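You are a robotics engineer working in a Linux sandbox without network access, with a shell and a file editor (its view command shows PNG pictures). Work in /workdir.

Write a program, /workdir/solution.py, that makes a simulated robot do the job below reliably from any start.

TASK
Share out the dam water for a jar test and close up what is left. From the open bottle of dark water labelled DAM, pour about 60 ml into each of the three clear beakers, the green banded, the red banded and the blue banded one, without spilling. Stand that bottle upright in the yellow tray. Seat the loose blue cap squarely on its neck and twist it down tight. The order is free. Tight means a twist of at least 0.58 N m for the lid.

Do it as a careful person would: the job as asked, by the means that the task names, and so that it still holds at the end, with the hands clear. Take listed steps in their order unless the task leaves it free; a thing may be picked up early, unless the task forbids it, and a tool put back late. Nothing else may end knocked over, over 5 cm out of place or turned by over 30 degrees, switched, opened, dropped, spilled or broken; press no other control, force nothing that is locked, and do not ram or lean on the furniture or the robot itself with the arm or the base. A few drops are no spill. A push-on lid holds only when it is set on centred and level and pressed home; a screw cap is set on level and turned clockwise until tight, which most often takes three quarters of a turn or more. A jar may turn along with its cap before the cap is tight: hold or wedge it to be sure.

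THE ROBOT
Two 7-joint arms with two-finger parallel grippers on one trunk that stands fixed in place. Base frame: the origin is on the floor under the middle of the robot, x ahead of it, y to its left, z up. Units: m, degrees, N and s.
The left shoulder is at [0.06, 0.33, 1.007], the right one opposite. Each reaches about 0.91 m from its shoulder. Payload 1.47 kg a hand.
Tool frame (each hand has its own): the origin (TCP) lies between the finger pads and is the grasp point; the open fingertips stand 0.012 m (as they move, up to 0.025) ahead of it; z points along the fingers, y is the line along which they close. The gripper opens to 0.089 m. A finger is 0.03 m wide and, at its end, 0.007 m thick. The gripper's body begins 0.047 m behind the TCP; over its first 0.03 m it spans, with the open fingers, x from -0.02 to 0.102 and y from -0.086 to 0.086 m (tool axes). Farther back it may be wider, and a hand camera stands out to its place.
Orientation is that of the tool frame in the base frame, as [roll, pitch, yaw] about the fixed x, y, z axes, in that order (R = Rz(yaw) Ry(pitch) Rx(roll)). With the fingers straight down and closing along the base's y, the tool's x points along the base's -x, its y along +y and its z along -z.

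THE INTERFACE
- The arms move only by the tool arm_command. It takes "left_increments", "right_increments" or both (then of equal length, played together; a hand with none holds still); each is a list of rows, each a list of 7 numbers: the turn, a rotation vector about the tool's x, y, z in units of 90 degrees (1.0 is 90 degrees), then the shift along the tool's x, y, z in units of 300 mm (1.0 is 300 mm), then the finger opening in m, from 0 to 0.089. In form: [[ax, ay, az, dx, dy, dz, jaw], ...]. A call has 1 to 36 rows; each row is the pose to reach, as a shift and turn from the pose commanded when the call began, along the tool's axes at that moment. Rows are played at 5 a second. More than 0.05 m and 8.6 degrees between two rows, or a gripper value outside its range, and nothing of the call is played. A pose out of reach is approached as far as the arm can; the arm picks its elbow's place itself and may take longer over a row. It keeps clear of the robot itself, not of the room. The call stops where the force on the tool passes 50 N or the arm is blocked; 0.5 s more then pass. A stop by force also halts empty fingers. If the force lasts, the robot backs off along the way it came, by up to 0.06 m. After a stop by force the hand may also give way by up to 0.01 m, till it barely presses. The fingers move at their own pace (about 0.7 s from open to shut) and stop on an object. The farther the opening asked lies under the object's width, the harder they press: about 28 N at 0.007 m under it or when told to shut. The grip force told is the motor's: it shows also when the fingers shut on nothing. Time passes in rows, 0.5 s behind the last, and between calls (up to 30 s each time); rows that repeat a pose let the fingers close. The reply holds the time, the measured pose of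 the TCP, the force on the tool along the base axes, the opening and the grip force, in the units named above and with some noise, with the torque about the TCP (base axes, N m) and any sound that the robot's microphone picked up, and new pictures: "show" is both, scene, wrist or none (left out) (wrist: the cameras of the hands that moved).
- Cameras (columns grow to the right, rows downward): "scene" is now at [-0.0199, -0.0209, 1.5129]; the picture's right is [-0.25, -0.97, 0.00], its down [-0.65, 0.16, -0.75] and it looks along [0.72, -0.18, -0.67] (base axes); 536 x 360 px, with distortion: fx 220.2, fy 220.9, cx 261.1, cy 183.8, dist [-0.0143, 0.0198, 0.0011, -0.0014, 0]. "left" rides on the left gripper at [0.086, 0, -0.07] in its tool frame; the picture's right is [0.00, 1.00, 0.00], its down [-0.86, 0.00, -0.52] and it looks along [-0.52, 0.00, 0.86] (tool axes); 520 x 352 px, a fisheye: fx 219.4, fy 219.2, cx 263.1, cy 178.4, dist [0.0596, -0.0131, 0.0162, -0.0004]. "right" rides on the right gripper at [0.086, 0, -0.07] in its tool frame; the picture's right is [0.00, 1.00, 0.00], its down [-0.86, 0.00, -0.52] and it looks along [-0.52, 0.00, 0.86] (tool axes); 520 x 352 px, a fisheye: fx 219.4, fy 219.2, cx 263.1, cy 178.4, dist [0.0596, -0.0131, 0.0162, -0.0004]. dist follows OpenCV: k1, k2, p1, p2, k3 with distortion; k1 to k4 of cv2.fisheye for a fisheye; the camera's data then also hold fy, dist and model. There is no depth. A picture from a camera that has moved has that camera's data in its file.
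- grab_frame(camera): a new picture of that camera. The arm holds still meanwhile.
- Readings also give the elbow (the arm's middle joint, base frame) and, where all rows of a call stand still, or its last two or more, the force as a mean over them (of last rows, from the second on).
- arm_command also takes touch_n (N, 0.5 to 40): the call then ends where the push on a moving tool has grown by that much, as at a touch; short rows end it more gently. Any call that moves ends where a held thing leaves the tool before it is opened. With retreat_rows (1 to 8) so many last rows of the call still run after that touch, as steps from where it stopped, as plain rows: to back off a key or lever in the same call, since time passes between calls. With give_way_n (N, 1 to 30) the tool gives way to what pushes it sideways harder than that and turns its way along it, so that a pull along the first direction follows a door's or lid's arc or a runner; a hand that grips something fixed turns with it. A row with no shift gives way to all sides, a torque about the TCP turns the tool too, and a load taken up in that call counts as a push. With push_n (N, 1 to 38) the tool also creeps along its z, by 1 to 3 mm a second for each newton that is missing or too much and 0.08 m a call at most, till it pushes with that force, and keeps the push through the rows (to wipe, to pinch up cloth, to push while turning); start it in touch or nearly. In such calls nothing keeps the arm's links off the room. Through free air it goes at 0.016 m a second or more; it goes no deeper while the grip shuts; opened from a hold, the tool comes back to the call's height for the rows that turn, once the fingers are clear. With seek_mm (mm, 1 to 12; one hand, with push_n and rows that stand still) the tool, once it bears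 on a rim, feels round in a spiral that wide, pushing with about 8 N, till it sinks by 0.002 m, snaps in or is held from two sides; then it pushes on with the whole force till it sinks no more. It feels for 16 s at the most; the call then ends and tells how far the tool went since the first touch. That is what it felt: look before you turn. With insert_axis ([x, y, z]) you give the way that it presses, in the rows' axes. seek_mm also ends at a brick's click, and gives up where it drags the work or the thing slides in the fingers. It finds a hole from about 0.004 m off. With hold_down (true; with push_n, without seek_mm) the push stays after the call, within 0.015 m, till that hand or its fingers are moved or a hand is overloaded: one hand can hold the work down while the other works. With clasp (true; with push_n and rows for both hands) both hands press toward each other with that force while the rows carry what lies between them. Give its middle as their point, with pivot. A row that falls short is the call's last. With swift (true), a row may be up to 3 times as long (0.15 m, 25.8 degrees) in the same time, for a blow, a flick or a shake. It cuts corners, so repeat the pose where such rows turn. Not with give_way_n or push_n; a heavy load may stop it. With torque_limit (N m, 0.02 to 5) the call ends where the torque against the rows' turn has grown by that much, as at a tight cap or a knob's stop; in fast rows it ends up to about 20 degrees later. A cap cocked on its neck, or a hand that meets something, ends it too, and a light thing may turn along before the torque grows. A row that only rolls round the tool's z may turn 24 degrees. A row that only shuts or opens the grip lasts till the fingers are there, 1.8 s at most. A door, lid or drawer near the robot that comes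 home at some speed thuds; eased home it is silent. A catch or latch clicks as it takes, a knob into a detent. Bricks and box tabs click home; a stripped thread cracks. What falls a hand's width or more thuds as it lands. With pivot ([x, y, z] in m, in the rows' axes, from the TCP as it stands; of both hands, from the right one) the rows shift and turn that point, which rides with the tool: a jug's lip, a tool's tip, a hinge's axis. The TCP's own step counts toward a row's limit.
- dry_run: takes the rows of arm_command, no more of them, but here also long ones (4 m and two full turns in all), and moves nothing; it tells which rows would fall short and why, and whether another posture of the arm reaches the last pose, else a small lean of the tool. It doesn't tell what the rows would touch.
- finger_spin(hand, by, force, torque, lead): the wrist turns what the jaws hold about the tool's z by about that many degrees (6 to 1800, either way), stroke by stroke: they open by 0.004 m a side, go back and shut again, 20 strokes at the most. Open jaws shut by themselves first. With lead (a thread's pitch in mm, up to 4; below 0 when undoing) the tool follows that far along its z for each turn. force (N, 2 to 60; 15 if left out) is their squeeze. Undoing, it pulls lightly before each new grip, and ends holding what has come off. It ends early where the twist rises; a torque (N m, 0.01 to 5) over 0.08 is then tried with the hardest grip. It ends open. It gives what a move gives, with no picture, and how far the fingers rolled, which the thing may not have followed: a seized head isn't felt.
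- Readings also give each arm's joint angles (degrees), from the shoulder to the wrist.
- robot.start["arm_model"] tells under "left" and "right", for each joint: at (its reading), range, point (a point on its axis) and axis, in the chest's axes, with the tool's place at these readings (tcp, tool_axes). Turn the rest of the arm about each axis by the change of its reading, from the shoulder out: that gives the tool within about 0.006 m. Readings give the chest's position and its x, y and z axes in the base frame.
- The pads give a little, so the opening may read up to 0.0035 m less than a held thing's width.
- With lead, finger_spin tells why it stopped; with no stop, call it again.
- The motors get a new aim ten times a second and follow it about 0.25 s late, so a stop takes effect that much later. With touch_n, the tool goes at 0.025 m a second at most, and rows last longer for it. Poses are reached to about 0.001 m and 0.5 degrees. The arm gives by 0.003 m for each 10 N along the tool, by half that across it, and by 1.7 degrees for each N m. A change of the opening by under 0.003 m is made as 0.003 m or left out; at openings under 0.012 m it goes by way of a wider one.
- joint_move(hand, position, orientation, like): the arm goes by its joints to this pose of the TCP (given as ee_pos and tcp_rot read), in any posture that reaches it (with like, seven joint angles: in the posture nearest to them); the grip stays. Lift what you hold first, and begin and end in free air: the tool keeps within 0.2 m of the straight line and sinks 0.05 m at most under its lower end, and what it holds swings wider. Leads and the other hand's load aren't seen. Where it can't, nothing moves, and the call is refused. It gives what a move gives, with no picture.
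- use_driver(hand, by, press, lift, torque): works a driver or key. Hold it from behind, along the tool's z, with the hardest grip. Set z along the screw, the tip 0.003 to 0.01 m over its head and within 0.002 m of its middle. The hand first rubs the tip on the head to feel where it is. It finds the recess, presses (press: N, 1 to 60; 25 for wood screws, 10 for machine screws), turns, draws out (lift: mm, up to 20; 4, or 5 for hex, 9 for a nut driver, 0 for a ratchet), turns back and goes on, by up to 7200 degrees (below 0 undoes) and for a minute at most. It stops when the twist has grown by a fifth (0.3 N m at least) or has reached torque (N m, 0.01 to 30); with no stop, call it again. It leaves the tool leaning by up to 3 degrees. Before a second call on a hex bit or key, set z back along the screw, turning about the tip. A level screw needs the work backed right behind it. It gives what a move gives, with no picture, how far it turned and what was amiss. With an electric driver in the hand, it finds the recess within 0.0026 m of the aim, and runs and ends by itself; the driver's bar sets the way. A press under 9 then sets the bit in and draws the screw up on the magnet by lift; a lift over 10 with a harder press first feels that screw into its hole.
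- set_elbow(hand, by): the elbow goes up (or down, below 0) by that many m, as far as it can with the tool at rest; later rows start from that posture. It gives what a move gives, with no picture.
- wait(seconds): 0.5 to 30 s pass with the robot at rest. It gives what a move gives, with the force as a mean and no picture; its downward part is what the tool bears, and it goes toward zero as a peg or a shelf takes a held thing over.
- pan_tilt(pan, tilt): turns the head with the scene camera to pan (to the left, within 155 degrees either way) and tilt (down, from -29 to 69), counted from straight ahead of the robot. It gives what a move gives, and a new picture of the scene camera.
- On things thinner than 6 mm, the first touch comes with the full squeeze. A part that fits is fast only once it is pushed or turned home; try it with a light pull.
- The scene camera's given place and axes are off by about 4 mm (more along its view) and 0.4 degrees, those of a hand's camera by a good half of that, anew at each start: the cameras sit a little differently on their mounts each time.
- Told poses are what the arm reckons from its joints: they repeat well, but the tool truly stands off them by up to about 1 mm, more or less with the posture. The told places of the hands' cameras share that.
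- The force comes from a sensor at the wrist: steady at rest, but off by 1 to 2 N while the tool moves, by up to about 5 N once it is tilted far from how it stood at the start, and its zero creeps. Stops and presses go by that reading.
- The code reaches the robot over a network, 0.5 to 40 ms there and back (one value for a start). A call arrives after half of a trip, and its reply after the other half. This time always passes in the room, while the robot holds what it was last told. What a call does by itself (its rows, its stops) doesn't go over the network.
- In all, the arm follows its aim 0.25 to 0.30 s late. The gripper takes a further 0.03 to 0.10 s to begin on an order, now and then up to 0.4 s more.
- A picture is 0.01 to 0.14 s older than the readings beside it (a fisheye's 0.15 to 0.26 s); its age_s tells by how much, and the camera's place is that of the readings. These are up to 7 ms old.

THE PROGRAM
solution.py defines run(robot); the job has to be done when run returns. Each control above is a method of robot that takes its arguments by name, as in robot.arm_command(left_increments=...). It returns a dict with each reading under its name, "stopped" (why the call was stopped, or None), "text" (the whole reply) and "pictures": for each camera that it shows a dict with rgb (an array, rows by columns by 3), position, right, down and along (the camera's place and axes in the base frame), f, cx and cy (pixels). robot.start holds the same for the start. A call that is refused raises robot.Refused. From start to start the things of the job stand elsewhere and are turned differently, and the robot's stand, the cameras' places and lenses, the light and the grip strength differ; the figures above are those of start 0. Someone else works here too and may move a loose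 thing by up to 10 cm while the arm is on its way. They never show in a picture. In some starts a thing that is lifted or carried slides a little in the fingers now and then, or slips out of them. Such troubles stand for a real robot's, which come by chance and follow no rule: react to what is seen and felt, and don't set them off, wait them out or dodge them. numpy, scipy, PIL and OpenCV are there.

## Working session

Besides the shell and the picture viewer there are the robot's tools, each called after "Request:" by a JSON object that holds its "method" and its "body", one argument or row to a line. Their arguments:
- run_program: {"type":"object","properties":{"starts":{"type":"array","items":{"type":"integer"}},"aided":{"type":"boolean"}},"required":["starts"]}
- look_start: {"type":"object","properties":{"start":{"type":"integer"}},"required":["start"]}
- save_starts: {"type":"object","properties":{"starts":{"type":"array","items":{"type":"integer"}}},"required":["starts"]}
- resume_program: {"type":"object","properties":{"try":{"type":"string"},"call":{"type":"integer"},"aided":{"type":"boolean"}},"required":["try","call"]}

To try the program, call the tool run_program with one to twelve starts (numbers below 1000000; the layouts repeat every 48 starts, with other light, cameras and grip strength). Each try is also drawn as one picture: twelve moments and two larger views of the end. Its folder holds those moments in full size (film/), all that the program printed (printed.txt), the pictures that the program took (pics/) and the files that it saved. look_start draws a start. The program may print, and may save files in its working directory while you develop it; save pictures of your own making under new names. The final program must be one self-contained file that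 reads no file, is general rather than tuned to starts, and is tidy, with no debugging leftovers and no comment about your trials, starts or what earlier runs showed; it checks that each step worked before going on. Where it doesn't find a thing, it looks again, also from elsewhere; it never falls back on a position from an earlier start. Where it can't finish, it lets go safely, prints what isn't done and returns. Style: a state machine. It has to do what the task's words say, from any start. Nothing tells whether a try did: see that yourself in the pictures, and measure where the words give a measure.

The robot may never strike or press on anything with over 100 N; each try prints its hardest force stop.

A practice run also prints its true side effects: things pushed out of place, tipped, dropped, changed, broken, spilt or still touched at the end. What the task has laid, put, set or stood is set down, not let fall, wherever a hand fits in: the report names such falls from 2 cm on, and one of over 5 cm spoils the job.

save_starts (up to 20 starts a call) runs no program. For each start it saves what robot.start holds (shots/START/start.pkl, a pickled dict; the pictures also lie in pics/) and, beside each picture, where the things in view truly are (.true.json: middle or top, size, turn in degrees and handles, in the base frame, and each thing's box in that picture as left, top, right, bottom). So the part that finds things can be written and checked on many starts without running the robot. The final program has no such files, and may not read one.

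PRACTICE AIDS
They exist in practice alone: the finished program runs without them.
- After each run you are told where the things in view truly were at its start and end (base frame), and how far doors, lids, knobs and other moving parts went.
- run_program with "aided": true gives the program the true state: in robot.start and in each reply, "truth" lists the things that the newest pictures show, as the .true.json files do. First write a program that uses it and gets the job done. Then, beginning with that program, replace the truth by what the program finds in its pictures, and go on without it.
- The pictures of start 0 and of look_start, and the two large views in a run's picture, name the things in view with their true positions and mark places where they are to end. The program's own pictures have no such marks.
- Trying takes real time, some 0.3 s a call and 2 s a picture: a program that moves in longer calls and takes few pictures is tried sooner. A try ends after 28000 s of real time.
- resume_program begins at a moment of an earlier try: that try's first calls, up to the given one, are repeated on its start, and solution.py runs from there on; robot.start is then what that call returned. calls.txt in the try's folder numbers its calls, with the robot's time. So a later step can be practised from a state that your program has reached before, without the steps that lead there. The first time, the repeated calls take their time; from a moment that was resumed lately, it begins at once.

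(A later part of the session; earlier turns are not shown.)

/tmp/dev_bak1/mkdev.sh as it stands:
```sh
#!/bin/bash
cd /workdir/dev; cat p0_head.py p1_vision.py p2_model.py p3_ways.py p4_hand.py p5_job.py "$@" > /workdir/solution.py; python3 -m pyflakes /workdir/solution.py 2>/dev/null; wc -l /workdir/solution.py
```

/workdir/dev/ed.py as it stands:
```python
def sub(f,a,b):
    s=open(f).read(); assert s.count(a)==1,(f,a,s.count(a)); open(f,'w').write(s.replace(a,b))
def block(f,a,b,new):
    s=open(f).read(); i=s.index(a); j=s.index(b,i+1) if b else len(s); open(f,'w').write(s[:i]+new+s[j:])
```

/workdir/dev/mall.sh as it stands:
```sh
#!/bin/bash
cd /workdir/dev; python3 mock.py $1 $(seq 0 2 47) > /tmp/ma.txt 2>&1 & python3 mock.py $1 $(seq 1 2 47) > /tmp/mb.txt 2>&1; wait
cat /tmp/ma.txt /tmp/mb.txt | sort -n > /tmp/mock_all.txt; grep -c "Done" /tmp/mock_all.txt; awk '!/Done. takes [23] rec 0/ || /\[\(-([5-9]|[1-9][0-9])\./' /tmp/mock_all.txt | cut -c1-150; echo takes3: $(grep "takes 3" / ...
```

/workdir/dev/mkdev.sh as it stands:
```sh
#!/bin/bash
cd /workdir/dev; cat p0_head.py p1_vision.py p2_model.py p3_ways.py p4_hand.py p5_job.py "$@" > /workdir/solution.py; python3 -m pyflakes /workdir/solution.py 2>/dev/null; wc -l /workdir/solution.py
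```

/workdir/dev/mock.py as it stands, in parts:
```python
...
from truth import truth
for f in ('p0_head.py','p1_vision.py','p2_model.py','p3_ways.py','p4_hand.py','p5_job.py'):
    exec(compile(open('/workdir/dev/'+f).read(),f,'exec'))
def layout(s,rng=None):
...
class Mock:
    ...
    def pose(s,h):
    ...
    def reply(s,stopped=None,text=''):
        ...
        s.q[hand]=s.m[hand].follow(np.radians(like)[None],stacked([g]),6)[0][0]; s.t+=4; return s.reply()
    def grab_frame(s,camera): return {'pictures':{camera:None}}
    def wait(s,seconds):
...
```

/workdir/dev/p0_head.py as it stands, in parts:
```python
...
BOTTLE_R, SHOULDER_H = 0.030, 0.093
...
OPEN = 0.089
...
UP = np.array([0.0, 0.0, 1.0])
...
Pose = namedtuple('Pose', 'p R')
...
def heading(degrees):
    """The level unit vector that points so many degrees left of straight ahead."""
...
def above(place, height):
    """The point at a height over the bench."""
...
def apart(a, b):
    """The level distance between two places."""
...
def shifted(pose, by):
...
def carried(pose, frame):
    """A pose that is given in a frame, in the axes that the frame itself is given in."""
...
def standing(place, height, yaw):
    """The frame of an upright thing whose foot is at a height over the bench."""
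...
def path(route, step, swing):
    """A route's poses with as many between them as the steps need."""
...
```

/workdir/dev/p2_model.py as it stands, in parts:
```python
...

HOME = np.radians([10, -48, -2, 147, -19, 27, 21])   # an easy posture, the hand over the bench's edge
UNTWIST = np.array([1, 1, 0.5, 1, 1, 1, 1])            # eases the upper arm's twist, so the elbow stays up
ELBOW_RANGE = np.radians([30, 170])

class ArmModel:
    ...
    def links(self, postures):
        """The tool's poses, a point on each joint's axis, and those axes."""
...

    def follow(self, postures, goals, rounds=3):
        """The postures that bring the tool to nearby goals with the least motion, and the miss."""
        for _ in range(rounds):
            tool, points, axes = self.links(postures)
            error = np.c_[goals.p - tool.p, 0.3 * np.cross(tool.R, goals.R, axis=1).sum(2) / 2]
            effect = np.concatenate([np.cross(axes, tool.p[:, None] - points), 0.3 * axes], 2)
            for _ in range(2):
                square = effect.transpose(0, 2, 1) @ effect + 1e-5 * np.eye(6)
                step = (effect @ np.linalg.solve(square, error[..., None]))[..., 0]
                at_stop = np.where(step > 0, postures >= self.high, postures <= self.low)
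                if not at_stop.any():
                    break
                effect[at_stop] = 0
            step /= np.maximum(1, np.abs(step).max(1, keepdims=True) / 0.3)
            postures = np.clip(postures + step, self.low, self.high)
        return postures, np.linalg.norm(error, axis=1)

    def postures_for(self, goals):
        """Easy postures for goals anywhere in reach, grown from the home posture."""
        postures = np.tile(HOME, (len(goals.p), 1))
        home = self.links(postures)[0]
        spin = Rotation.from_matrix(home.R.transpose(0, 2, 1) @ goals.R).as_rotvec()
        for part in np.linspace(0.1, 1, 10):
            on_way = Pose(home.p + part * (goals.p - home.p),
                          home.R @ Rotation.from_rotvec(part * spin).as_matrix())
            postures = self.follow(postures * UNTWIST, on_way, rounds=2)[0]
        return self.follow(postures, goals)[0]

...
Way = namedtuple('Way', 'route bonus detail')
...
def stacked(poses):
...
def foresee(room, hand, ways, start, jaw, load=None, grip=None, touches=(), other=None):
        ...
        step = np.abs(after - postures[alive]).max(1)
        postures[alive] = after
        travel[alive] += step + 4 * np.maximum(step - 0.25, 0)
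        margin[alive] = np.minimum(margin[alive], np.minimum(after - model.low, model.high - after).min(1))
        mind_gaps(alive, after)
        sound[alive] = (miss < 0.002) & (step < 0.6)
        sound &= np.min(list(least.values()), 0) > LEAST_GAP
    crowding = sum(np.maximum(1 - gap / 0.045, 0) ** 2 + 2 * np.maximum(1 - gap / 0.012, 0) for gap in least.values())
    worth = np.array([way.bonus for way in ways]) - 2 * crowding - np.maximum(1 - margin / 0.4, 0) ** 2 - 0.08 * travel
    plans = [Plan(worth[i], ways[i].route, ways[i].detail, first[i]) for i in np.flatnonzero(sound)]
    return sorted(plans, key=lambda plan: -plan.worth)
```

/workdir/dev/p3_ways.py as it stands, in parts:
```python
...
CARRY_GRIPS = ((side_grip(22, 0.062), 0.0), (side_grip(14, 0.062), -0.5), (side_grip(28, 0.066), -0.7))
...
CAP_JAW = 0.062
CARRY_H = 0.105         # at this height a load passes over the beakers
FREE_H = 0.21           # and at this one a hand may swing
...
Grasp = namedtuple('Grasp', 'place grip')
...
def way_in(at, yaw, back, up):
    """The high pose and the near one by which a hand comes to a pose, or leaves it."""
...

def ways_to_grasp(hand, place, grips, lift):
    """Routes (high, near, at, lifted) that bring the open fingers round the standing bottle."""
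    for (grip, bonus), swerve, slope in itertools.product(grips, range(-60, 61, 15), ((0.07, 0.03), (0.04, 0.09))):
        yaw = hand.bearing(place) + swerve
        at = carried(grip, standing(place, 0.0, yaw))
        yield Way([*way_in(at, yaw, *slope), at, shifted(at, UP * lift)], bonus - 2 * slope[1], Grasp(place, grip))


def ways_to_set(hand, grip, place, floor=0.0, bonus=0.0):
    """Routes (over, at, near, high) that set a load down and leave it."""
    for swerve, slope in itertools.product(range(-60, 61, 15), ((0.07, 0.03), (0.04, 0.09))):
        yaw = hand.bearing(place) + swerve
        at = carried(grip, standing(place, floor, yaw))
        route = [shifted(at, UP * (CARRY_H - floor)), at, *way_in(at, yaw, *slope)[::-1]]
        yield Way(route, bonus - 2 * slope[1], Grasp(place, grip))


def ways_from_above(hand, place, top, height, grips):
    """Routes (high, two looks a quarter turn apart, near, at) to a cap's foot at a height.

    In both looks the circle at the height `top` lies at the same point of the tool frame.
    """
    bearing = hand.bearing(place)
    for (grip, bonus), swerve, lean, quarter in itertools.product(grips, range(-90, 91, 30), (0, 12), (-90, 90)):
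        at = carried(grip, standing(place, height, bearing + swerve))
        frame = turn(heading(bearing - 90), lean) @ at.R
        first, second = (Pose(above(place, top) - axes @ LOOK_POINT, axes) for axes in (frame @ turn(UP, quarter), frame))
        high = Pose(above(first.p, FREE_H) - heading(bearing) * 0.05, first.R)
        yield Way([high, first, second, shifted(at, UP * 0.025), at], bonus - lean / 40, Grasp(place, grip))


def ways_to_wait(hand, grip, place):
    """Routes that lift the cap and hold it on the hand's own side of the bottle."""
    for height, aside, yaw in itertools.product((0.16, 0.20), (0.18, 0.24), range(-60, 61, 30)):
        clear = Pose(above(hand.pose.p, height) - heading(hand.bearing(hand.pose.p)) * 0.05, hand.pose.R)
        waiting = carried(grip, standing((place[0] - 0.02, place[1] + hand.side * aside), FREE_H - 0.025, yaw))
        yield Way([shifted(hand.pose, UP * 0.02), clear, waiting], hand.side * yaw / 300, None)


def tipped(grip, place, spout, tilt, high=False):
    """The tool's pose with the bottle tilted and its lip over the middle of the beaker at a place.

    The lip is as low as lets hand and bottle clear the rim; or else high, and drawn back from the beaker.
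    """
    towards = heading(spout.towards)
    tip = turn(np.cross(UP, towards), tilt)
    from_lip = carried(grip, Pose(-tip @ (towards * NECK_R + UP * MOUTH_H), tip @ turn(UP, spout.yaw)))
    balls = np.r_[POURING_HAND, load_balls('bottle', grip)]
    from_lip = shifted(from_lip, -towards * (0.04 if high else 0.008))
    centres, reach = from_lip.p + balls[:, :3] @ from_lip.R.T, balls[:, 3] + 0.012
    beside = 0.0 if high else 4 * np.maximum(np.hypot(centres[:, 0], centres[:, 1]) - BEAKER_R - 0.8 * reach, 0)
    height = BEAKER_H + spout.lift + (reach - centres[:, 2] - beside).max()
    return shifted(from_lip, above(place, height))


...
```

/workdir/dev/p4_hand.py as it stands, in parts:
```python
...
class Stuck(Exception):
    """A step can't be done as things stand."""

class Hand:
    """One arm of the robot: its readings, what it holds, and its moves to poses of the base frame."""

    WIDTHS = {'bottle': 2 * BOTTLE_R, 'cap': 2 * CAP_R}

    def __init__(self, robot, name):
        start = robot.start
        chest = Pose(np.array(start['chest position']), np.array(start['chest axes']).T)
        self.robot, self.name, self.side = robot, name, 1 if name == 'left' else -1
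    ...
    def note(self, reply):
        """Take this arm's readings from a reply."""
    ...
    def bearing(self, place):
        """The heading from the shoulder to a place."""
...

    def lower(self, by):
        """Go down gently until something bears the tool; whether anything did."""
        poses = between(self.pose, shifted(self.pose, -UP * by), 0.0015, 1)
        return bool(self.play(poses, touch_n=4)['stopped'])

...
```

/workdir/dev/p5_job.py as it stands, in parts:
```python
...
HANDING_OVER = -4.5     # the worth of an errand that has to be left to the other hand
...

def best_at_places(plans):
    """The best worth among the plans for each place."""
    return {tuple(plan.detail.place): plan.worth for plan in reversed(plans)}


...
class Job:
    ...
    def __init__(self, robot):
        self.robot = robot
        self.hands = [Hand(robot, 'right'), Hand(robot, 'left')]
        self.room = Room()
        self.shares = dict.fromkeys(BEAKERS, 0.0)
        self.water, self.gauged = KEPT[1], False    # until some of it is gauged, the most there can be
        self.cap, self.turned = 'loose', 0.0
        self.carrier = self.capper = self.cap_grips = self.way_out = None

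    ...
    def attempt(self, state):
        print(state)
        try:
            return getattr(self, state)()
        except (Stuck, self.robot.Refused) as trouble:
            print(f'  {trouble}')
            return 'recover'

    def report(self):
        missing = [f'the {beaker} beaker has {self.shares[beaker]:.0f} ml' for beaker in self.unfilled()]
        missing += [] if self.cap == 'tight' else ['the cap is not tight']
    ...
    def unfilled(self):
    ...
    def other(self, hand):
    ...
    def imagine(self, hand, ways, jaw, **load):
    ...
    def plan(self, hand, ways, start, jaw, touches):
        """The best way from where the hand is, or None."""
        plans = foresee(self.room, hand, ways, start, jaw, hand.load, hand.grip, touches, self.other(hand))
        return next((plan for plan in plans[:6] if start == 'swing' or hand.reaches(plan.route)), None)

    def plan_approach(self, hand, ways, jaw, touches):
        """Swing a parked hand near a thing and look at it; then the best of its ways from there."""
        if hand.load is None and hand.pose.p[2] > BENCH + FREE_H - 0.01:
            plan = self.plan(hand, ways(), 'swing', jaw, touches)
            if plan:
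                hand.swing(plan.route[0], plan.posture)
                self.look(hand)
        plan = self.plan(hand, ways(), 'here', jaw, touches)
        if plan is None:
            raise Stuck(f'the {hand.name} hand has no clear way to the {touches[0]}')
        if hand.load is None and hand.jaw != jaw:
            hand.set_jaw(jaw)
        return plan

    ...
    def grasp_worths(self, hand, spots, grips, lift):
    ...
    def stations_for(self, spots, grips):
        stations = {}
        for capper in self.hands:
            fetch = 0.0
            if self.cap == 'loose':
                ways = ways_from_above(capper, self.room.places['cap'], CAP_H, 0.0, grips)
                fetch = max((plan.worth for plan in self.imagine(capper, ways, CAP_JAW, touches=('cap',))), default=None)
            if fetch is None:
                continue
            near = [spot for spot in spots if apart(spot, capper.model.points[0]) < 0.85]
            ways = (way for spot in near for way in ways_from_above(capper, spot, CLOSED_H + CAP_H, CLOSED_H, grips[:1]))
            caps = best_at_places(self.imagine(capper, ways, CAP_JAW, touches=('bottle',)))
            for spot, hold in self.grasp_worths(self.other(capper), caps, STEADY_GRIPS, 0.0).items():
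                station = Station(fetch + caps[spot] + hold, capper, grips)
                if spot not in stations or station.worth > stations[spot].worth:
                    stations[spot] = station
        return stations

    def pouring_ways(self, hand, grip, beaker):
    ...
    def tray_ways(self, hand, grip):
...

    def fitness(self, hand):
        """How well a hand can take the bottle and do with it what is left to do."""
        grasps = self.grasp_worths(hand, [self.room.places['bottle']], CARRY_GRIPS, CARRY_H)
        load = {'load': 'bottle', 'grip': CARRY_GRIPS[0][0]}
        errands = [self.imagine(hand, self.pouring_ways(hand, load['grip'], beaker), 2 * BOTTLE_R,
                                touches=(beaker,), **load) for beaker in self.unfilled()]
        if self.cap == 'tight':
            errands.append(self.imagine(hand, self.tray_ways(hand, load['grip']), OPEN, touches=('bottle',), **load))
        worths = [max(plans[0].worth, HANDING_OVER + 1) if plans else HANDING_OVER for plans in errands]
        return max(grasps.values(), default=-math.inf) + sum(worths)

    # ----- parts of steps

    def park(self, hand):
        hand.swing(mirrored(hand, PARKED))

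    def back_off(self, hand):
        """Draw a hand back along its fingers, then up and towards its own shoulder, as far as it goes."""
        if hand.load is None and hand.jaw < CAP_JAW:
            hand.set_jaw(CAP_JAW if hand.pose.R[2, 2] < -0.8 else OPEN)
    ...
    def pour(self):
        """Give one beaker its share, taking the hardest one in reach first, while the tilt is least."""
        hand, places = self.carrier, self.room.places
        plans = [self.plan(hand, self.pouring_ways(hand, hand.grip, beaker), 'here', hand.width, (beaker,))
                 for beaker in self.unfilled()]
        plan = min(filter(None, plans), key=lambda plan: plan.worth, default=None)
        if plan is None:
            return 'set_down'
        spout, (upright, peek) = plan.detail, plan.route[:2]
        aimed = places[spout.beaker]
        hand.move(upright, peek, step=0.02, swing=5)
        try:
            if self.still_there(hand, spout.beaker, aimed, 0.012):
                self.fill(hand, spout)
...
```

```bash
cd /workdir/dev; cat > /tmp/e.py <<'EOF'
import sys; sys.path.insert(0,'/workdir/dev')
from ed import *
block('p3_ways.py','def ways_to_wait(','def tipped(','''def ways_to_wait(hand, grip, place):
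    """Routes that lift the cap and hold it on the hand's own side of the bottle."""
    for (height, inward), aside, short, yaw in itertools.product(((0.16, 0.05), (0.20, 0.05), (0.20, 0.13)),
                                                                 (0.18, 0.24), (0.02, 0.10), range(-60, 61, 30)):
        clear = Pose(above(hand.pose.p, height) - heading(hand.bearing(hand.pose.p)) * inward, hand.pose.R)
        waiting = carried(grip, standing((place[0] - short, place[1] + hand.side * aside), FREE_H - 0.025, yaw))
        yield Way([shifted(hand.pose, UP * 0.02), clear, waiting], hand.side * yaw / 300, None)


''')
block('p3_ways.py','def ways_to_grasp(','def ways_to_set(','''def ways_to_grasp(hand, place, grips, lift):
    """Routes (high, near, at, lifted) that bring the open fingers round the standing bottle.

    A hand that is not to lift it comes from its own side if it can, to leave room for the other one.
    """
    for (grip, bonus), swerve, slope in itertools.product(grips, range(-60, 61, 15), ((0.07, 0.03), (0.04, 0.09))):
        yaw = hand.bearing(place) + swerve
        at = carried(grip, standing(place, 0.0, yaw))
        bonus -= 2 * slope[1] + (0.0 if lift else max(1 + hand.side * yaw / 50, 0))
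        yield Way([*way_in(at, yaw, *slope), at, shifted(at, UP * lift)], bonus, Grasp(place, grip))


''')
sub('p4_hand.py','''    def lower(self, by):''','''    def untwist(self):
        """Raise the elbow, with the tool at rest, if it has drifted to one side."""
        if abs(self.posture[2]) > math.radians(50):
            self.note(self.robot.set_elbow(hand=self.name, by=0.3))

    def lower(self, by):''')
sub('p5_job.py','''        """The best way from where the hand is, or None."""
''','''        """The best way from where the hand is, or None."""
        if start == 'here':
            hand.untwist()
''')
sub('mock.py','''    def grab_frame(''','''    def set_elbow(s,hand,by):
        m=s.m[hand]; g=stacked([s.pose(hand)]); q=s.q[hand]; z=lambda q:m.links(q[None])[1][0,3,2]; q0=q
        for _ in range(300):
            tool,points,axes=m.links(q[None]); J=np.concatenate([np.cross(axes,tool.p[:,None]-points),axes],2)[0].T
            n=np.linalg.svd(J)[2][-1]*.03; c=[m.follow(np.clip(q+k*n,m.low,m.high)[None],g,3) for k in(1,-1)]
            c=[a[0] for a,miss in c if miss[0]<1e-3 and z(a[0])>z(q)+1e-5]
            if not c: break
            q=max(c,key=z)
        print('   elbow',hand,np.degrees(q0).round(),np.degrees(q).round())
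        s.q[hand]=q; s.t+=2; return s.reply()
    def grab_frame(''')
EOF
python3 /tmp/e.py; python3 mock.py -v 22 2>&1 | cut -c1-200; python3 mock.py 7 13
```

```text
{'bottle': [0.71, 0.117], 'green': [0.735, -0.031], 'red': [0.688, -0.288], 'blue': [0.578, -0.03], 'tray': [0.721, 0.317, -92.0], 'cap': [0.63, 0.101]}
survey
take_bottle
   elbow left [ 122.  -48. -105.   89.   23.   56.  -88.] [ 167.  -25. -175.   85.   68.   79. -108.]
   plan left ('bottle',) -3.58 (array([0.71 , 0.117]), 22)
pour
   elbow left [ 175.  -30. -172.   85.   71.   67. -109.] [ 175.  -30. -172.   85.   71.   67. -109.]
   plan left ('green',) -1.96 ('green', -58, -60, 0.0)
   elbow left [ 175.  -30. -172.   85.   71.   67. -109.] [ 175.  -30. -172.   85.   71.   67. -109.]
   plan left ('red',) None 
   elbow left [ 175.  -30. -172.   85.   71.   67. -109.] [ 175.  -30. -172.   85.   71.   67. -109.]
   plan left ('blue',) -1.43 ('blue', -95, 60, 0.0)
  green: steepest 66.1, expected 40.0, seen 21.666666666666977
  green: steepest 72.7, expected 60.0, seen 60.00000000000008
pour
   elbow left [ 148.  -67. -102.   88.  -35.   14.  -33.] [ 175.  -35. -148.   84.   69.   26.  -99.]
   plan left ('red',) None 
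   elbow left [ 175.  -35. -148.   84.   69.   26.  -99.] [ 175.  -35. -148.   84.   69.   26.  -99.]
   plan left ('blue',) -2.32 ('blue', -80, 60, 0.0)
  blue: steepest 77.5, expected 40.0, seen 40.00000000000017
  blue: steepest 79.3, expected 60.0, seen 59.99999999999983
pour
   elbow left [ 157.   -1. -136.  123.   87.   52. -117.] [ 157.   -1. -136.  123.   87.   52. -117.]
   plan left ('red',) None 
set_down
   elbow left [ 157.   -1. -136.  123.   87.   52. -117.] [ 157.   -1. -136.  123.   87.   52. -117.]
   plan left ('bottle',) None 
  no place to set the bottle down
recover
   elbow left [ 157.   -1. -136.  123.   87.   52. -117.] [ 157.   -1. -136.  123.   87.   52. -117.]
   plan left ('bottle',) None 
  no place to put the bottle down
recover
   elbow left [ 157.   -1. -136.  123.   87.   52. -117.] [ 157.   -1. -136.  123.   87.   52. -117.]
   plan left ('bottle',) None 
  no place to put the bottle down
recover
   elbow left [ 157.   -1. -136.  123.   87.   52. -117.] [ 157.   -1. -136.  123.   87.   52. -117.]
   plan left ('bottle',) None 
  no place to put the bottle down
recover
   elbow left [ 157.   -1. -136.  123.   87.   52. -117.] [ 157.   -1. -136.  123.   87.   52. -117.]
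   plan left ('bottle',) None 
  no place to put the bottle down
recover
   elbow left [ 157.   -1. -136.  123.   87.   52. -117.] [ 157.   -1. -136.  123.   87.   52. -117.]
   plan left ('bottle',) None 
  no place to put the bottle down
recover
   elbow left [ 157.   -1. -136.  123.   87.   52. -117.] [ 157.   -1. -136.  123.   87.   52. -117.]
   plan left ('bottle',) None 
  no place to put the bottle down
Not done: the red beaker has 0 ml; the cap is not tight; the bottle is not in the tray

22 Not done: the red beaker has 0 ml; the c takes 1 rec 6 cap None sim 113 cpu 4 worst [(-3.6, 'bottle', 'left'), (-2.3, 'blue', 'left')]
7 Done. takes 2 rec 0 cap right sim 242 cpu 5 worst [(-3.9, 'bottle', 'right'), (-2.3, 'cap', 'right')]
13 Done. takes 2 rec 0 cap right sim 278 cpu 7 worst [(-6.7, 'bottle', 'left'), (-2.7, 'cap', 'left')]
```

```bash
cd /workdir/dev; cat > /tmp/e.py <<'EOF'
import sys; sys.path.insert(0,'/workdir/dev')
from ed import *
sub('p2_model.py','''HOME = np.radians([10, -48, -2, 147, -19, 27, 21])   # an easy posture, the hand over the bench's edge
UNTWIST = np.array([1, 1, 0.5, 1, 1, 1, 1])            # eases the upper arm's twist, so the elbow stays up
''','''HOME = np.radians([10, -48, 0, 147, -19, 27, 21])   # an easy posture, the hand over the bench's edge
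TWIST_JOINT = 2         # twists the upper arm; at zero the elbow is on top
''')
sub('p2_model.py','def follow(self, postures, goals, rounds=3):','def follow(self, postures, goals, rounds=3, locked=()):')
sub('p2_model.py','''            for _ in range(2):
                square''','''            effect[:, list(locked)] = 0
            for _ in range(2):
                square''')
sub('p2_model.py','self.follow(postures * UNTWIST, on_way, rounds=2)[0]','self.follow(postures, on_way, rounds=2, locked=[TWIST_JOINT])[0]')
sub('p4_hand.py','self.posture[2]','self.posture[TWIST_JOINT]')
EOF
python3 /tmp/e.py; python3 mock.py -v 22 2>&1 | cut -c1-200; ./mall.sh
```

```text
{'bottle': [0.721, 0.317], 'green': [0.735, -0.031], 'red': [0.688, -0.288], 'blue': [0.578, -0.03], 'tray': [0.721, 0.317, -92.0]}
survey
take_bottle
   plan left ('bottle',) -2.58 (array([0.71 , 0.117]), 22)
pour
   plan left ('green',) -0.5 ('green', -43, -60, 0.0)
   plan left ('red',) -1.56 ('red', -60, -60, 0.0)
   plan left ('blue',) -0.42 ('blue', -95, 60, 0.0)
  red: steepest 66.1, expected 40.0, seen 21.66666666666714
  red: steepest 72.7, expected 60.0, seen 59.999999999999744
pour
   plan left ('green',) -0.91 ('green', -43, -60, 0.0)
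   plan left ('blue',) -1.31 ('blue', -80, 60, 0.0)
  blue: steepest 77.5, expected 40.0, seen 40.00000000000021
  blue: steepest 79.3, expected 60.0, seen 59.99999999999991
pour
   plan left ('green',) -1.55 ('green', -43, -60, 0.0)
  green: steepest 84.5, expected 40.0, seen 39.99999999999999
  green: steepest 86.6, expected 60.0, seen 59.999999999999915
pour
set_down
   plan left ('bottle',) -5.11 (array([ 0.595, -0.225]), 22)
take_cap
   plan right ('cap',) -2.55 (array([0.63 , 0.101]), 75)
   plan right ('cap',) 0.08 
steady_bottle
   plan left ('bottle',) -2.26 (array([ 0.595, -0.225]), 5)
seat_cap
   plan right ('bottle',) -1.25 (array([ 0.595, -0.225]), 75)
  cap at 0.1227
  cap at 0.1227
tighten
   plan right ('bottle',) -0.89 (array([ 0.595, -0.225]), 90)
  fingers rolled: 240.0 / strokes: 4 / stopped: the twist at the wrist rose to the torque asked for
  twist 1.10
leave_bottle
take_bottle
   plan left ('bottle',) -1.74 (array([ 0.595, -0.225]), 22)
stand_in_tray
   plan left ('bottle',) -1.64 (array([0.721, 0.317]), 22)
withdraw
Done.

22 Done. takes 2 rec 0 cap right sim 249 cpu 6 worst [(-5.1, 'bottle', 'left'), (-2.6, 'bottle', 'left')]
48
13 Done. takes 2 rec 0 cap right sim 277 cpu 6 worst [(-7.7, 'bottle', 'left'), (-2.7, 'cap', 'left')]
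22 Done. takes 2 rec 0 cap right sim 249 cpu 5 worst [(-5.1, 'bottle', 'left'), (-2.6, 'bottle', 'left')]
32 Done. takes 2 rec 0 cap left sim 245 cpu 5 worst [(-5.7, 'bottle', 'left'), (-2.9, 'cap', 'left')]
33 Done. takes 3 rec 1 cap left sim 300 cpu 7 worst [(-3.3, 'green', 'left'), (-2.6, 'green', 'right')]
36 Done. takes 2 rec 0 cap left sim 254 cpu 5 worst [(-6.0, 'bottle', 'right'), (-3.3, 'cap', 'left')]
39 Done. takes 2 rec 0 cap right sim 246 cpu 5 worst [(-10.1, 'bottle', 'right'), (-4.6, 'cap', 'right')]
41 Done. takes 2 rec 0 cap left sim 257 cpu 5 worst [(-8.6, 'bottle', 'right'), (-6.2, 'bottle', 'right')]
43 Done. takes 2 rec 0 cap right sim 244 cpu 5 worst [(-11.6, 'bottle', 'right'), (-7.8, 'cap', 'right')]
takes3: 6 11 24 27 33
```

```bash
cd /workdir/dev; ./mall.sh -d; python3 mock.py -v 33 43 2>&1 | grep -v steepest | cut -c1-200; python3 plot.py 33 43 39 36
```

```text
48
5 Done. takes 3 rec 1 cap left sim 298 cpu 7 worst [(-4.0, 'bottle', 'left'), (-2.6, 'bottle', 'right')]
9 Done. takes 2 rec 0 cap left sim 256 cpu 5 worst [(-6.2, 'bottle', 'right'), (-3.1, 'bottle', 'right')]
13 Done. takes 2 rec 0 cap right sim 258 cpu 6 worst [(-5.9, 'bottle', 'left'), (-2.7, 'cap', 'right')]
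14 Done. takes 2 rec 0 cap right sim 253 cpu 6 worst [(-7.8, 'bottle', 'left'), (-4.6, 'bottle', 'left')]
22 Done. takes 2 rec 0 cap right sim 248 cpu 5 worst [(-5.4, 'bottle', 'left'), (-2.6, 'bottle', 'left')]
27 Done. takes 3 rec 0 cap right sim 266 cpu 7 worst [(-5.7, 'bottle', 'right'), (-3.1, 'bottle', 'left')]
33 Done. takes 3 rec 1 cap left sim 300 cpu 8 worst [(-3.3, 'green', 'left'), (-2.7, 'bottle', 'right')]
36 Done. takes 2 rec 0 cap left sim 255 cpu 5 worst [(-6.1, 'bottle', 'right'), (-3.5, 'cap', 'left')]
39 Done. takes 2 rec 0 cap right sim 247 cpu 5 worst [(-7.2, 'bottle', 'right'), (-4.3, 'bottle', 'left')]
41 Done. takes 2 rec 0 cap left sim 259 cpu 5 worst [(-9.5, 'bottle', 'right'), (-6.2, 'bottle', 'right')]
43 Done. takes 2 rec 0 cap right sim 247 cpu 5 worst [(-9.3, 'bottle', 'right'), (-6.1, 'cap', 'right')]
47 Done. takes 2 rec 0 cap left sim 245 cpu 5 worst [(-7.2, 'bottle', 'left'), (-3.1, 'bottle', 'left')]
takes3: 5 6 27 33
{'bottle': [0.762, 0.472], 'green': [0.829, 0.045], 'red': [0.808, -0.275], 'blue': [0.731, -0.169], 'tray': [0.762, 0.472, 103.0]}
survey
take_bottle
   plan left ('bottle',) -2.08 (array([0.831, 0.179]), 22)
pour
   plan left ('green',) -3.31 ('green', -20, 90, 0.0)
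   plan left ('red',) None 
   plan left ('blue',) None 
  the left hand fell short
recover
   elbow left [  34.   64.  -51.   28. -121.  -30.  165.] [  39.   63.  -60.   37. -105.  -31.  153.]
   plan left ('bottle',) -0.9 (array([ 0.645, -0.085]), 22)
survey
take_bottle
   plan right ('bottle',) -1.72 (array([ 0.645, -0.085]), 22)
pour
   plan right ('green',) -0.43 ('green', 11, -60, 0.0)
   plan right ('red',) -1.53 ('red', -26, 60, 0.0)
   plan right ('blue',) -0.42 ('blue', -32, 60, 0.0)
pour
   plan right ('green',) -2.59 ('green', 11, -60, 0.0)
   plan right ('blue',) -1.49 ('blue', -32, 60, 0.0)
pour
   plan right ('blue',) -1.54 ('blue', -32, -60, 0.0)
pour
set_down
   plan right ('bottle',) -2.54 (array([0.645, 0.265]), 22)
take_cap
   plan left ('cap',) -1.45 (array([0.68 , 0.157]), 90)
   plan left ('cap',) -0.03 
steady_bottle
   plan right ('bottle',) -1.91 (array([0.645, 0.265]), 5)
seat_cap
   plan left ('bottle',) -1.14 (array([0.645, 0.265]), 90)
  cap at 0.1227
  cap at 0.1227
tighten
   plan left ('bottle',) -0.74 (array([0.645, 0.265]), 90)
  fingers rolled: 240.0 / strokes: 4 / stopped: the twist at the wrist rose to the torque asked for
  twist 1.10
leave_bottle
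take_bottle
   plan left ('bottle',) -1.72 (array([0.645, 0.265]), 22)
stand_in_tray
   plan left ('bottle',) -0.55 (array([0.762, 0.472]), 22)
withdraw
Done.

33 Done. takes 3 rec 1 cap left sim 300 cpu 7 worst [(-3.3, 'green', 'left'), (-2.6, 'green', 'right')]
{'bottle': [0.681, 0.31], 'green': [0.613, -0.148], 'red': [0.631, -0.587], 'blue': [0.591, -0.331], 'tray': [0.681, 0.31, 91.0]}
survey
take_bottle
   plan right ('bottle',) -2.18 (array([ 0.745, -0.185]), 22)
pour
   plan right ('green',) -0.44 ('green', 78, -60, 0.0)
   plan right ('red',) -0.75 ('red', -9, 60, 0.0)
   plan right ('blue',) -0.45 ('blue', 60, -60, 0.0)
pour
   plan right ('green',) -2.47 ('green', 78, -60, 0.02)
   plan right ('blue',) -1.53 ('blue', 45, -60, 0.0)
pour
   plan right ('blue',) -0.55 ('blue', 60, -60, 0.0)
pour
set_down
   plan right ('bottle',) -11.63 (array([0.595, 0.02 ]), 22)
take_cap
   plan right ('cap',) -7.83 (array([ 0.63 , -0.245]), 90)
   plan right ('cap',) -0.41 
steady_bottle
   plan left ('bottle',) -2.21 (array([0.595, 0.02 ]), 5)
seat_cap
   plan right ('bottle',) -1.3 (array([0.595, 0.02 ]), 90)
  cap at 0.1227
  cap at 0.1227
tighten
   plan right ('bottle',) -1.17 (array([0.595, 0.02 ]), 90)
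  fingers rolled: 240.0 / strokes: 4 / stopped: the twist at the wrist rose to the torque asked for
  twist 1.10
leave_bottle
take_bottle
   plan left ('bottle',) -1.73 (array([0.595, 0.02 ]), 22)
stand_in_tray
   plan left ('bottle',) -0.54 (array([0.681, 0.31 ]), 22)
withdraw
Done.

43 Done. takes 2 rec 0 cap right sim 244 cpu 5 worst [(-11.6, 'bottle', 'right'), (-7.8, 'cap', 'right')]
```

View /tmp/m.png

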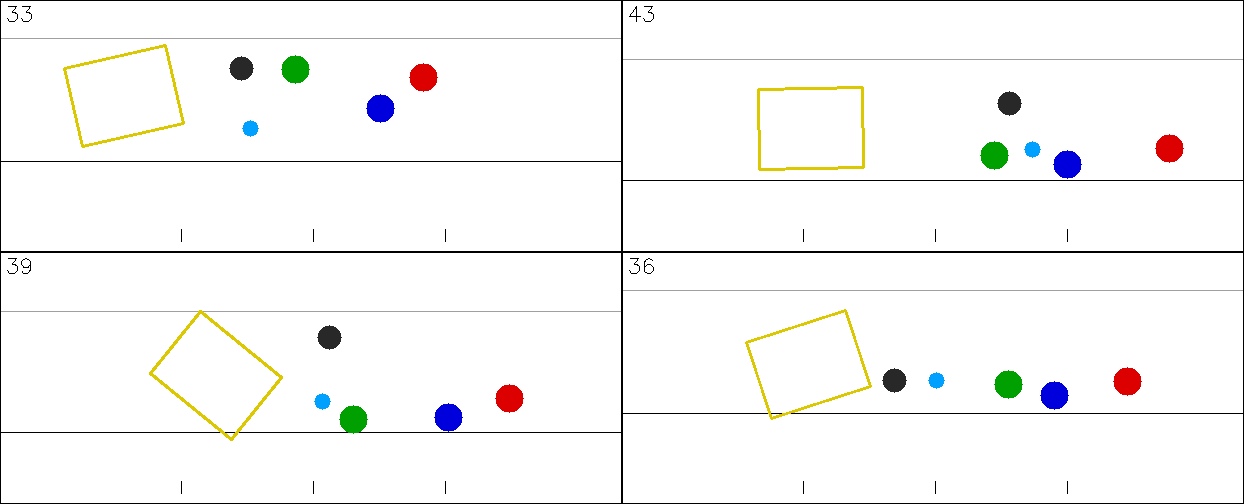

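```bash
cd /workdir/dev; cat > /tmp/e.py <<'EOF'
import sys; sys.path.insert(0,'/workdir/dev')
from ed import *
sub('p3_ways.py','itertools.product(grips, range(-90, 91, 30), (0, 12), (-90, 90))','itertools.product(grips, range(-90, 91, 15), (0, 12), (-90, 90))')
sub('p2_model.py','''    worth = np.array([way.bonus for way in ways]) - 2 * crowding - np.maximum(1 - margin / 0.4, 0) ** 2 - 0.08 * travel
''','''    strain = np.maximum(1 - margin / 0.4, 0) ** 2
    worth = np.array([way.bonus for way in ways]) - 2 * (crowding + strain) - 0.08 * travel
''')
block('p5_job.py','    def fitness(self, hand):','    # ----- parts of steps','''    def pouring_worth(self, hand, beaker):
        grip = CARRY_GRIPS[0][0]
        return best_worth(self.imagine(hand, self.pouring_ways(hand, grip, beaker), 2 * BOTTLE_R,
                                       load='bottle', grip=grip, touches=(beaker,)))

    def fitness(self, hand):
        """How well a hand can take the bottle and do with it what is left to do."""
        grasps = self.grasp_worths(hand, [self.room.places['bottle']], CARRY_GRIPS, CARRY_H)
        errands = [self.pouring_worth(hand, beaker) for beaker in self.unfilled()]
        if self.cap == 'tight':
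            grip = CARRY_GRIPS[0][0]
            errands.append(best_worth(self.imagine(hand, self.tray_ways(hand, grip), OPEN,
                                                   load='bottle', grip=grip, touches=('bottle',))))
        return max(grasps.values(), default=-math.inf) + sum(max(worth, HANDING_OVER) for worth in errands)

''')
sub('p5_job.py','''def best_at_places(plans):''','''def best_worth(plans):
    return plans[0].worth if plans else -math.inf


def best_at_places(plans):''')
sub('p5_job.py','''                fetch = max((plan.worth for plan in self.imagine(capper, ways, CAP_JAW, touches=('cap',))), default=None)
            if fetch is None:
                continue
            near = [spot for spot in spots if apart(spot, capper.model.points[0]) < 0.85]
''','''                fetch = best_worth(self.imagine(capper, ways, CAP_JAW, touches=('cap',)))
            if fetch == -math.inf:
                continue
            near = [spot for spot in spots if apart(spot, capper.model.points[0]) < 0.85
                    and all(apart(spot, bad) > 0.05 for bad in self.bad_stations)]
''')
sub('p5_job.py','''        plan = min(filter(None, plans), key=lambda plan: plan.worth, default=None)
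''','''        if not all(plans):      # the bottle has to change hands: leave to the other one what it does better
            plans = [plan for plan in plans
                     if plan and plan.worth > self.pouring_worth(self.other(hand), plan.detail.beaker) - 0.5]
        plan = min(plans, key=lambda plan: plan.worth, default=None)
''')
sub('p5_job.py','''        self.carrier = self.capper''','''        self.bad_stations = []
        self.carrier = self.capper''')
sub('p5_job.py','''            print(f'  {trouble}')
            return 'recover'
''','''            print(f'  {trouble}')
            if isinstance(trouble, NoWay) and state in ('steady_bottle', 'seat_cap', 'tighten'):
                self.bad_stations.append(self.room.places['bottle'])
            return 'recover'
''')
sub('p5_job.py',"raise Stuck(f'the {hand.name} hand has no clear way","raise NoWay(f'the {hand.name} hand has no clear way")
sub('p4_hand.py','''class Hand:''','''class NoWay(Stuck):
    """A hand can't get to a thing."""


class Hand:''')
EOF
python3 /tmp/e.py; ./mall.sh
```

```text
48
13 Done. takes 2 rec 0 cap right sim 277 cpu 7 worst [(-7.7, 'bottle', 'left'), (-3.3, 'bottle', 'left')]
32 Done. takes 2 rec 0 cap left sim 245 cpu 6 worst [(-5.7, 'bottle', 'left'), (-2.9, 'cap', 'left')]
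36 Done. takes 2 rec 0 cap left sim 253 cpu 5 worst [(-6.0, 'bottle', 'right'), (-3.2, 'cap', 'left')]
39 Done. takes 2 rec 0 cap right sim 246 cpu 6 worst [(-10.1, 'bottle', 'right'), (-4.6, 'cap', 'right')]
41 Done. takes 2 rec 0 cap left sim 257 cpu 5 worst [(-9.0, 'bottle', 'right'), (-6.2, 'bottle', 'right')]
43 Done. takes 2 rec 0 cap right sim 243 cpu 6 worst [(-8.6, 'bottle', 'right'), (-4.7, 'cap', 'right')]
takes3: 6 11 24 27 33
```

```bash
cd /workdir/dev; ./mkdev.sh tail_log.py tail_cal.py
```

```text
1547 /workdir/solution.py
```

Request:
{"method": "run_program", "body": {
  "starts": [43,13,41],
  "aided": true
}}

```text
start 43: the program ran to its end; ended at 322 s after 176 calls; force stops 0; side effects: none; picture: runs/016_start43/film.png
truly, at the start (base frame, m): sample bottle middle [0.745, -0.185, 0.946], turned 35.0 degrees; green banded beaker middle [0.613, -0.148, 0.925], turned 67.0 degrees; red banded beaker middle [0.631, -0.587, 0.925], turned -5.0 degrees; blue banded beaker middle [0.591, -0.331, 0.925], turned 79.0 degrees; yellow fittings tray top [0.681, 0.31, 0.883], turned 91.0 degrees
truly, at the end (base frame, m): sample bottle middle [0.679, 0.323, 0.95], turned 48.0 degrees; green banded beaker middle [0.613, -0.148, 0.925], turned 67.0 degrees; red banded beaker middle [0.631, -0.587, 0.925], turned -5.0 degrees; blue banded beaker middle [0.591, -0.331, 0.925], turned 79.0 degrees; yellow fittings tray top [0.681, 0.31, 0.883], turned 91.0 degrees; ball valve handle middle [0.88, -0.43, 0.94], turned to -0.0 degrees (shut 0.0, open 90.0); ball valve middle [0.88, -0.43, 0.902], turned -80.0 degrees
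truly, parts that move: ball valve handle turns from 0 (shut) to 90 (open) degrees: -0 at the start, -0 to -0 on the way, -0 at the end; pump rollers turns from 0 (shut) to 360 (open) degrees: -0 at the start, -0 to -0 on the way, -0 at the end; turbidity meter read button slides from 0 (shut) to 3 (open) mm: -0 at the start, -0 to -0 on the way, -0 at the end; turbidity meter zero button slides from 0 (shut) to 3 (open) mm: -0 at the start, -0 to -0 on the way, -0 at the end; elbows drawer slides from 0 (shut) to 368 (open) mm: 0 at the start, 0 to 0 on the way, 0 at the end; turbidity meter power button slides from 0 (shut) to 3 (open) mm: -0 at the start, -0 to -0 on the way, -0 at the end; vials drawer slides from 0 (shut) to 368 (open) mm: 0 at the start, 0 to 0 on the way, 0 at the end; acidity meter read button slides from 0 (shut) to 3 (open) mm: -0 at the start, -0 to -0 on the way, -0 at the end
survey
take_bottle
pour
  red: steepest 66.1, expected 40.0, seen 16.41798973083496
  red: steepest 73.1, expected 56.4, seen 62.565556237007755
pour
  green: steepest 77.7, expected 40.0, seen 37.56128161434448
  green: steepest 79.9, expected 60.0, seen 60.953090155328454
pour
  blue: steepest 85.0, expected 40.0, seen 41.22695516145786
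  blue: steepest 86.9, expected 60.0, seen 61.28685989908786
pour
set_down
take_cap
steady_bottle
seat_cap
  cap at 0.1239
  cap at 0.1238
tighten
  fingers rolled: 252.0 / strokes: 4 / stopped: the twist at the wrist rose to the torque asked for
  twist 0.16
  twist 0.34
  twist 0.49
  twist 0.66
leave_bottle
take_bottle
stand_in_tray
withdraw
Done.
shares {'green': 60.953090155328454, 'red': 62.565556237007755, 'blue': 61.28685989908786}
side views failed Stuck('the left hand fell short')

start 13: the program ran to its end; ended at 369 s after 210 calls; force stops 0; side effects: none; picture: runs/016_start13/film.png
truly, at the start (base frame, m): sample bottle middle [0.779, 0.275, 0.946], turned -39.0 degrees; green banded beaker middle [0.589, -0.006, 0.925], turned 176.0 degrees; red banded beaker middle [0.726, -0.113, 0.925], turned 58.0 degrees; blue banded beaker middle [0.62, 0.148, 0.925], turned 125.0 degrees; yellow fittings tray top [0.729, 0.494, 0.883], turned -90.0 degrees
truly, at the end (base frame, m): sample bottle middle [0.596, -0.221, 0.946], turned -46.0 degrees; green banded beaker middle [0.589, -0.006, 0.925], turned 176.0 degrees; red banded beaker middle [0.726, -0.113, 0.925], turned 58.0 degrees; blue banded beaker middle [0.62, 0.148, 0.925], turned 125.0 degrees; lid middle [0.596, -0.221, 1.011], turned 26.0 degrees; fittings tray middle [0.729, 0.494, 0.9], turned -90.0 degrees
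truly, parts that move: acidity meter read button slides from 0 (shut) to 3 (open) mm: -0 at the start, -0 to -0 on the way, -0 at the end; acidity meter power button slides from 0 (shut) to 3 (open) mm: -0 at the start, -0 to -0 on the way, -0 at the end; electrode arm slides from 0 (shut) to 90 (open) mm: 0.1 at the start, 0.1 to 0.1 on the way, 0.1 at the end; turbidity meter power button slides from 0 (shut) to 3 (open) mm: -0 at the start, -0 to -0 on the way, -0 at the end; ball valve handle turns from 0 (shut) to 90 (open) degrees: -0 at the start, -0 to -0 on the way, -0 at the end; turbidity meter read button slides from 0 (shut) to 3 (open) mm: -0 at the start, -0 to -0 on the way, -0 at the end; turbidity meter zero button slides from 0 (shut) to 3 (open) mm: -0 at the start, -0 to -0 on the way, -0 at the end; pump rollers turns from 0 (shut) to 360 (open) degrees: -0 at the start, -0 to -0 on the way, -0 at the end
survey
take_bottle
pour
  green: steepest 66.1, expected 40.0, seen 12.610652923583984
  green: steepest 73.2, expected 52.6, seen 60.93144539614307
pour
  red: steepest 77.7, expected 40.0, seen 33.41959875166175
  red: steepest 80.6, expected 60.0, seen 62.473635531363314
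pour
  blue: steepest 85.7, expected 40.0, seen 43.42223869875093
  blue: steepest 87.1, expected 60.0, seen 56.00126568730661
pour
set_down
take_cap
steady_bottle
seat_cap
seat_cap
  the cap has slid by 2 mm [-0.   1.9 -0.6]
  cap at 0.1305
  cap at 0.1302
  cap at 0.1302
  cap at 0.1206
leave_bottle
steady_bottle
  the bottle is not in sight
recover
survey
steady_bottle
  the bottle is not in sight
recover
survey
steady_bottle
  the bottle is not in sight
recover
survey
steady_bottle
  the bottle is not in sight
recover
survey
recover
Not done: the cap is not tight; the bottle is not in the tray
shares {'green': 60.93144539614307, 'red': 62.473635531363314, 'blue': 56.00126568730661}

start 41: the program ran to its end; ended at 332 s after 188 calls; force stops 0; side effects: none; picture: runs/016_start41/film.png
truly, at the start (base frame, m): sample bottle middle [0.769, -0.175, 0.946], turned 14.0 degrees; green banded beaker middle [0.662, -0.339, 0.925], turned -137.0 degrees; red banded beaker middle [0.666, -0.562, 0.925], turned 74.0 degrees; blue banded beaker middle [0.639, -0.22, 0.925], turned 167.0 degrees; yellow fittings tray top [0.634, 0.128, 0.883], turned 91.0 degrees; lid middle [0.63, -0.101, 0.888], turned 0.0 degrees; fittings tray middle [0.634, 0.128, 0.9], turned 91.0 degrees
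truly, at the end (base frame, m): sample bottle middle [0.633, 0.119, 0.95], turned 73.0 degrees; green banded beaker middle [0.662, -0.339, 0.925], turned -137.0 degrees; red banded beaker middle [0.666, -0.562, 0.925], turned 74.0 degrees; blue banded beaker middle [0.639, -0.22, 0.925], turned 167.0 degrees; lid middle [0.633, 0.119, 1.013], turned 19.0 degrees; fittings tray middle [0.634, 0.128, 0.9], turned 91.0 degrees; sample vial middle [0.9, -0.225, 0.922], turned -90.0 degrees; ball valve handle middle [0.88, -0.38, 0.94], turned to -0.0 degrees (shut 0.0, open 90.0); sample vial middle [0.9, -0.16, 0.922], turned -90.0 degrees
truly, parts that move: ball valve handle turns from 0 (shut) to 90 (open) degrees: -0 at the start, -0 to -0 on the way, -0 at the end; turbidity meter read button slides from 0 (shut) to 3 (open) mm: -0 at the start, -0 to -0 on the way, -0 at the end; turbidity meter zero button slides from 0 (shut) to 3 (open) mm: -0 at the start, -0 to -0 on the way, -0 at the end; elbows drawer slides from 0 (shut) to 368 (open) mm: 0 at the start, 0 to 0 on the way, 0 at the end; vials drawer slides from 0 (shut) to 368 (open) mm: 0 at the start, 0 to 0 on the way, 0 at the end
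survey
take_bottle
pour
  red: steepest 66.1, expected 40.0, seen 14.368889808654785
  red: steepest 73.1, expected 54.4, seen 57.51810501028003
pour
  blue: steepest 77.8, expected 40.0, seen 38.01361687708574
  blue: steepest 80.0, expected 60.0, seen 58.32172839207951
pour
  green: steepest 85.2, expected 40.0, seen 41.11475486544857
  green: steepest 87.0, expected 60.0, seen 60.77172010641249
pour
set_down
take_cap
steady_bottle
seat_cap
  cap at 0.1329
  cap at 0.1233
tighten
  fingers rolled: 258.0 / strokes: 4 / stopped: the twist at the wrist rose to the torque asked for
  twist 0.21
  twist 0.37
  twist 0.61
  twist 0.72
leave_bottle
take_bottle
stand_in_tray
withdraw
  it found no way there; nothing moved
recover
survey
withdraw
Done.
shares {'green': 60.77172010641249, 'red': 57.51810501028003, 'blue': 58.32172839207951}
```

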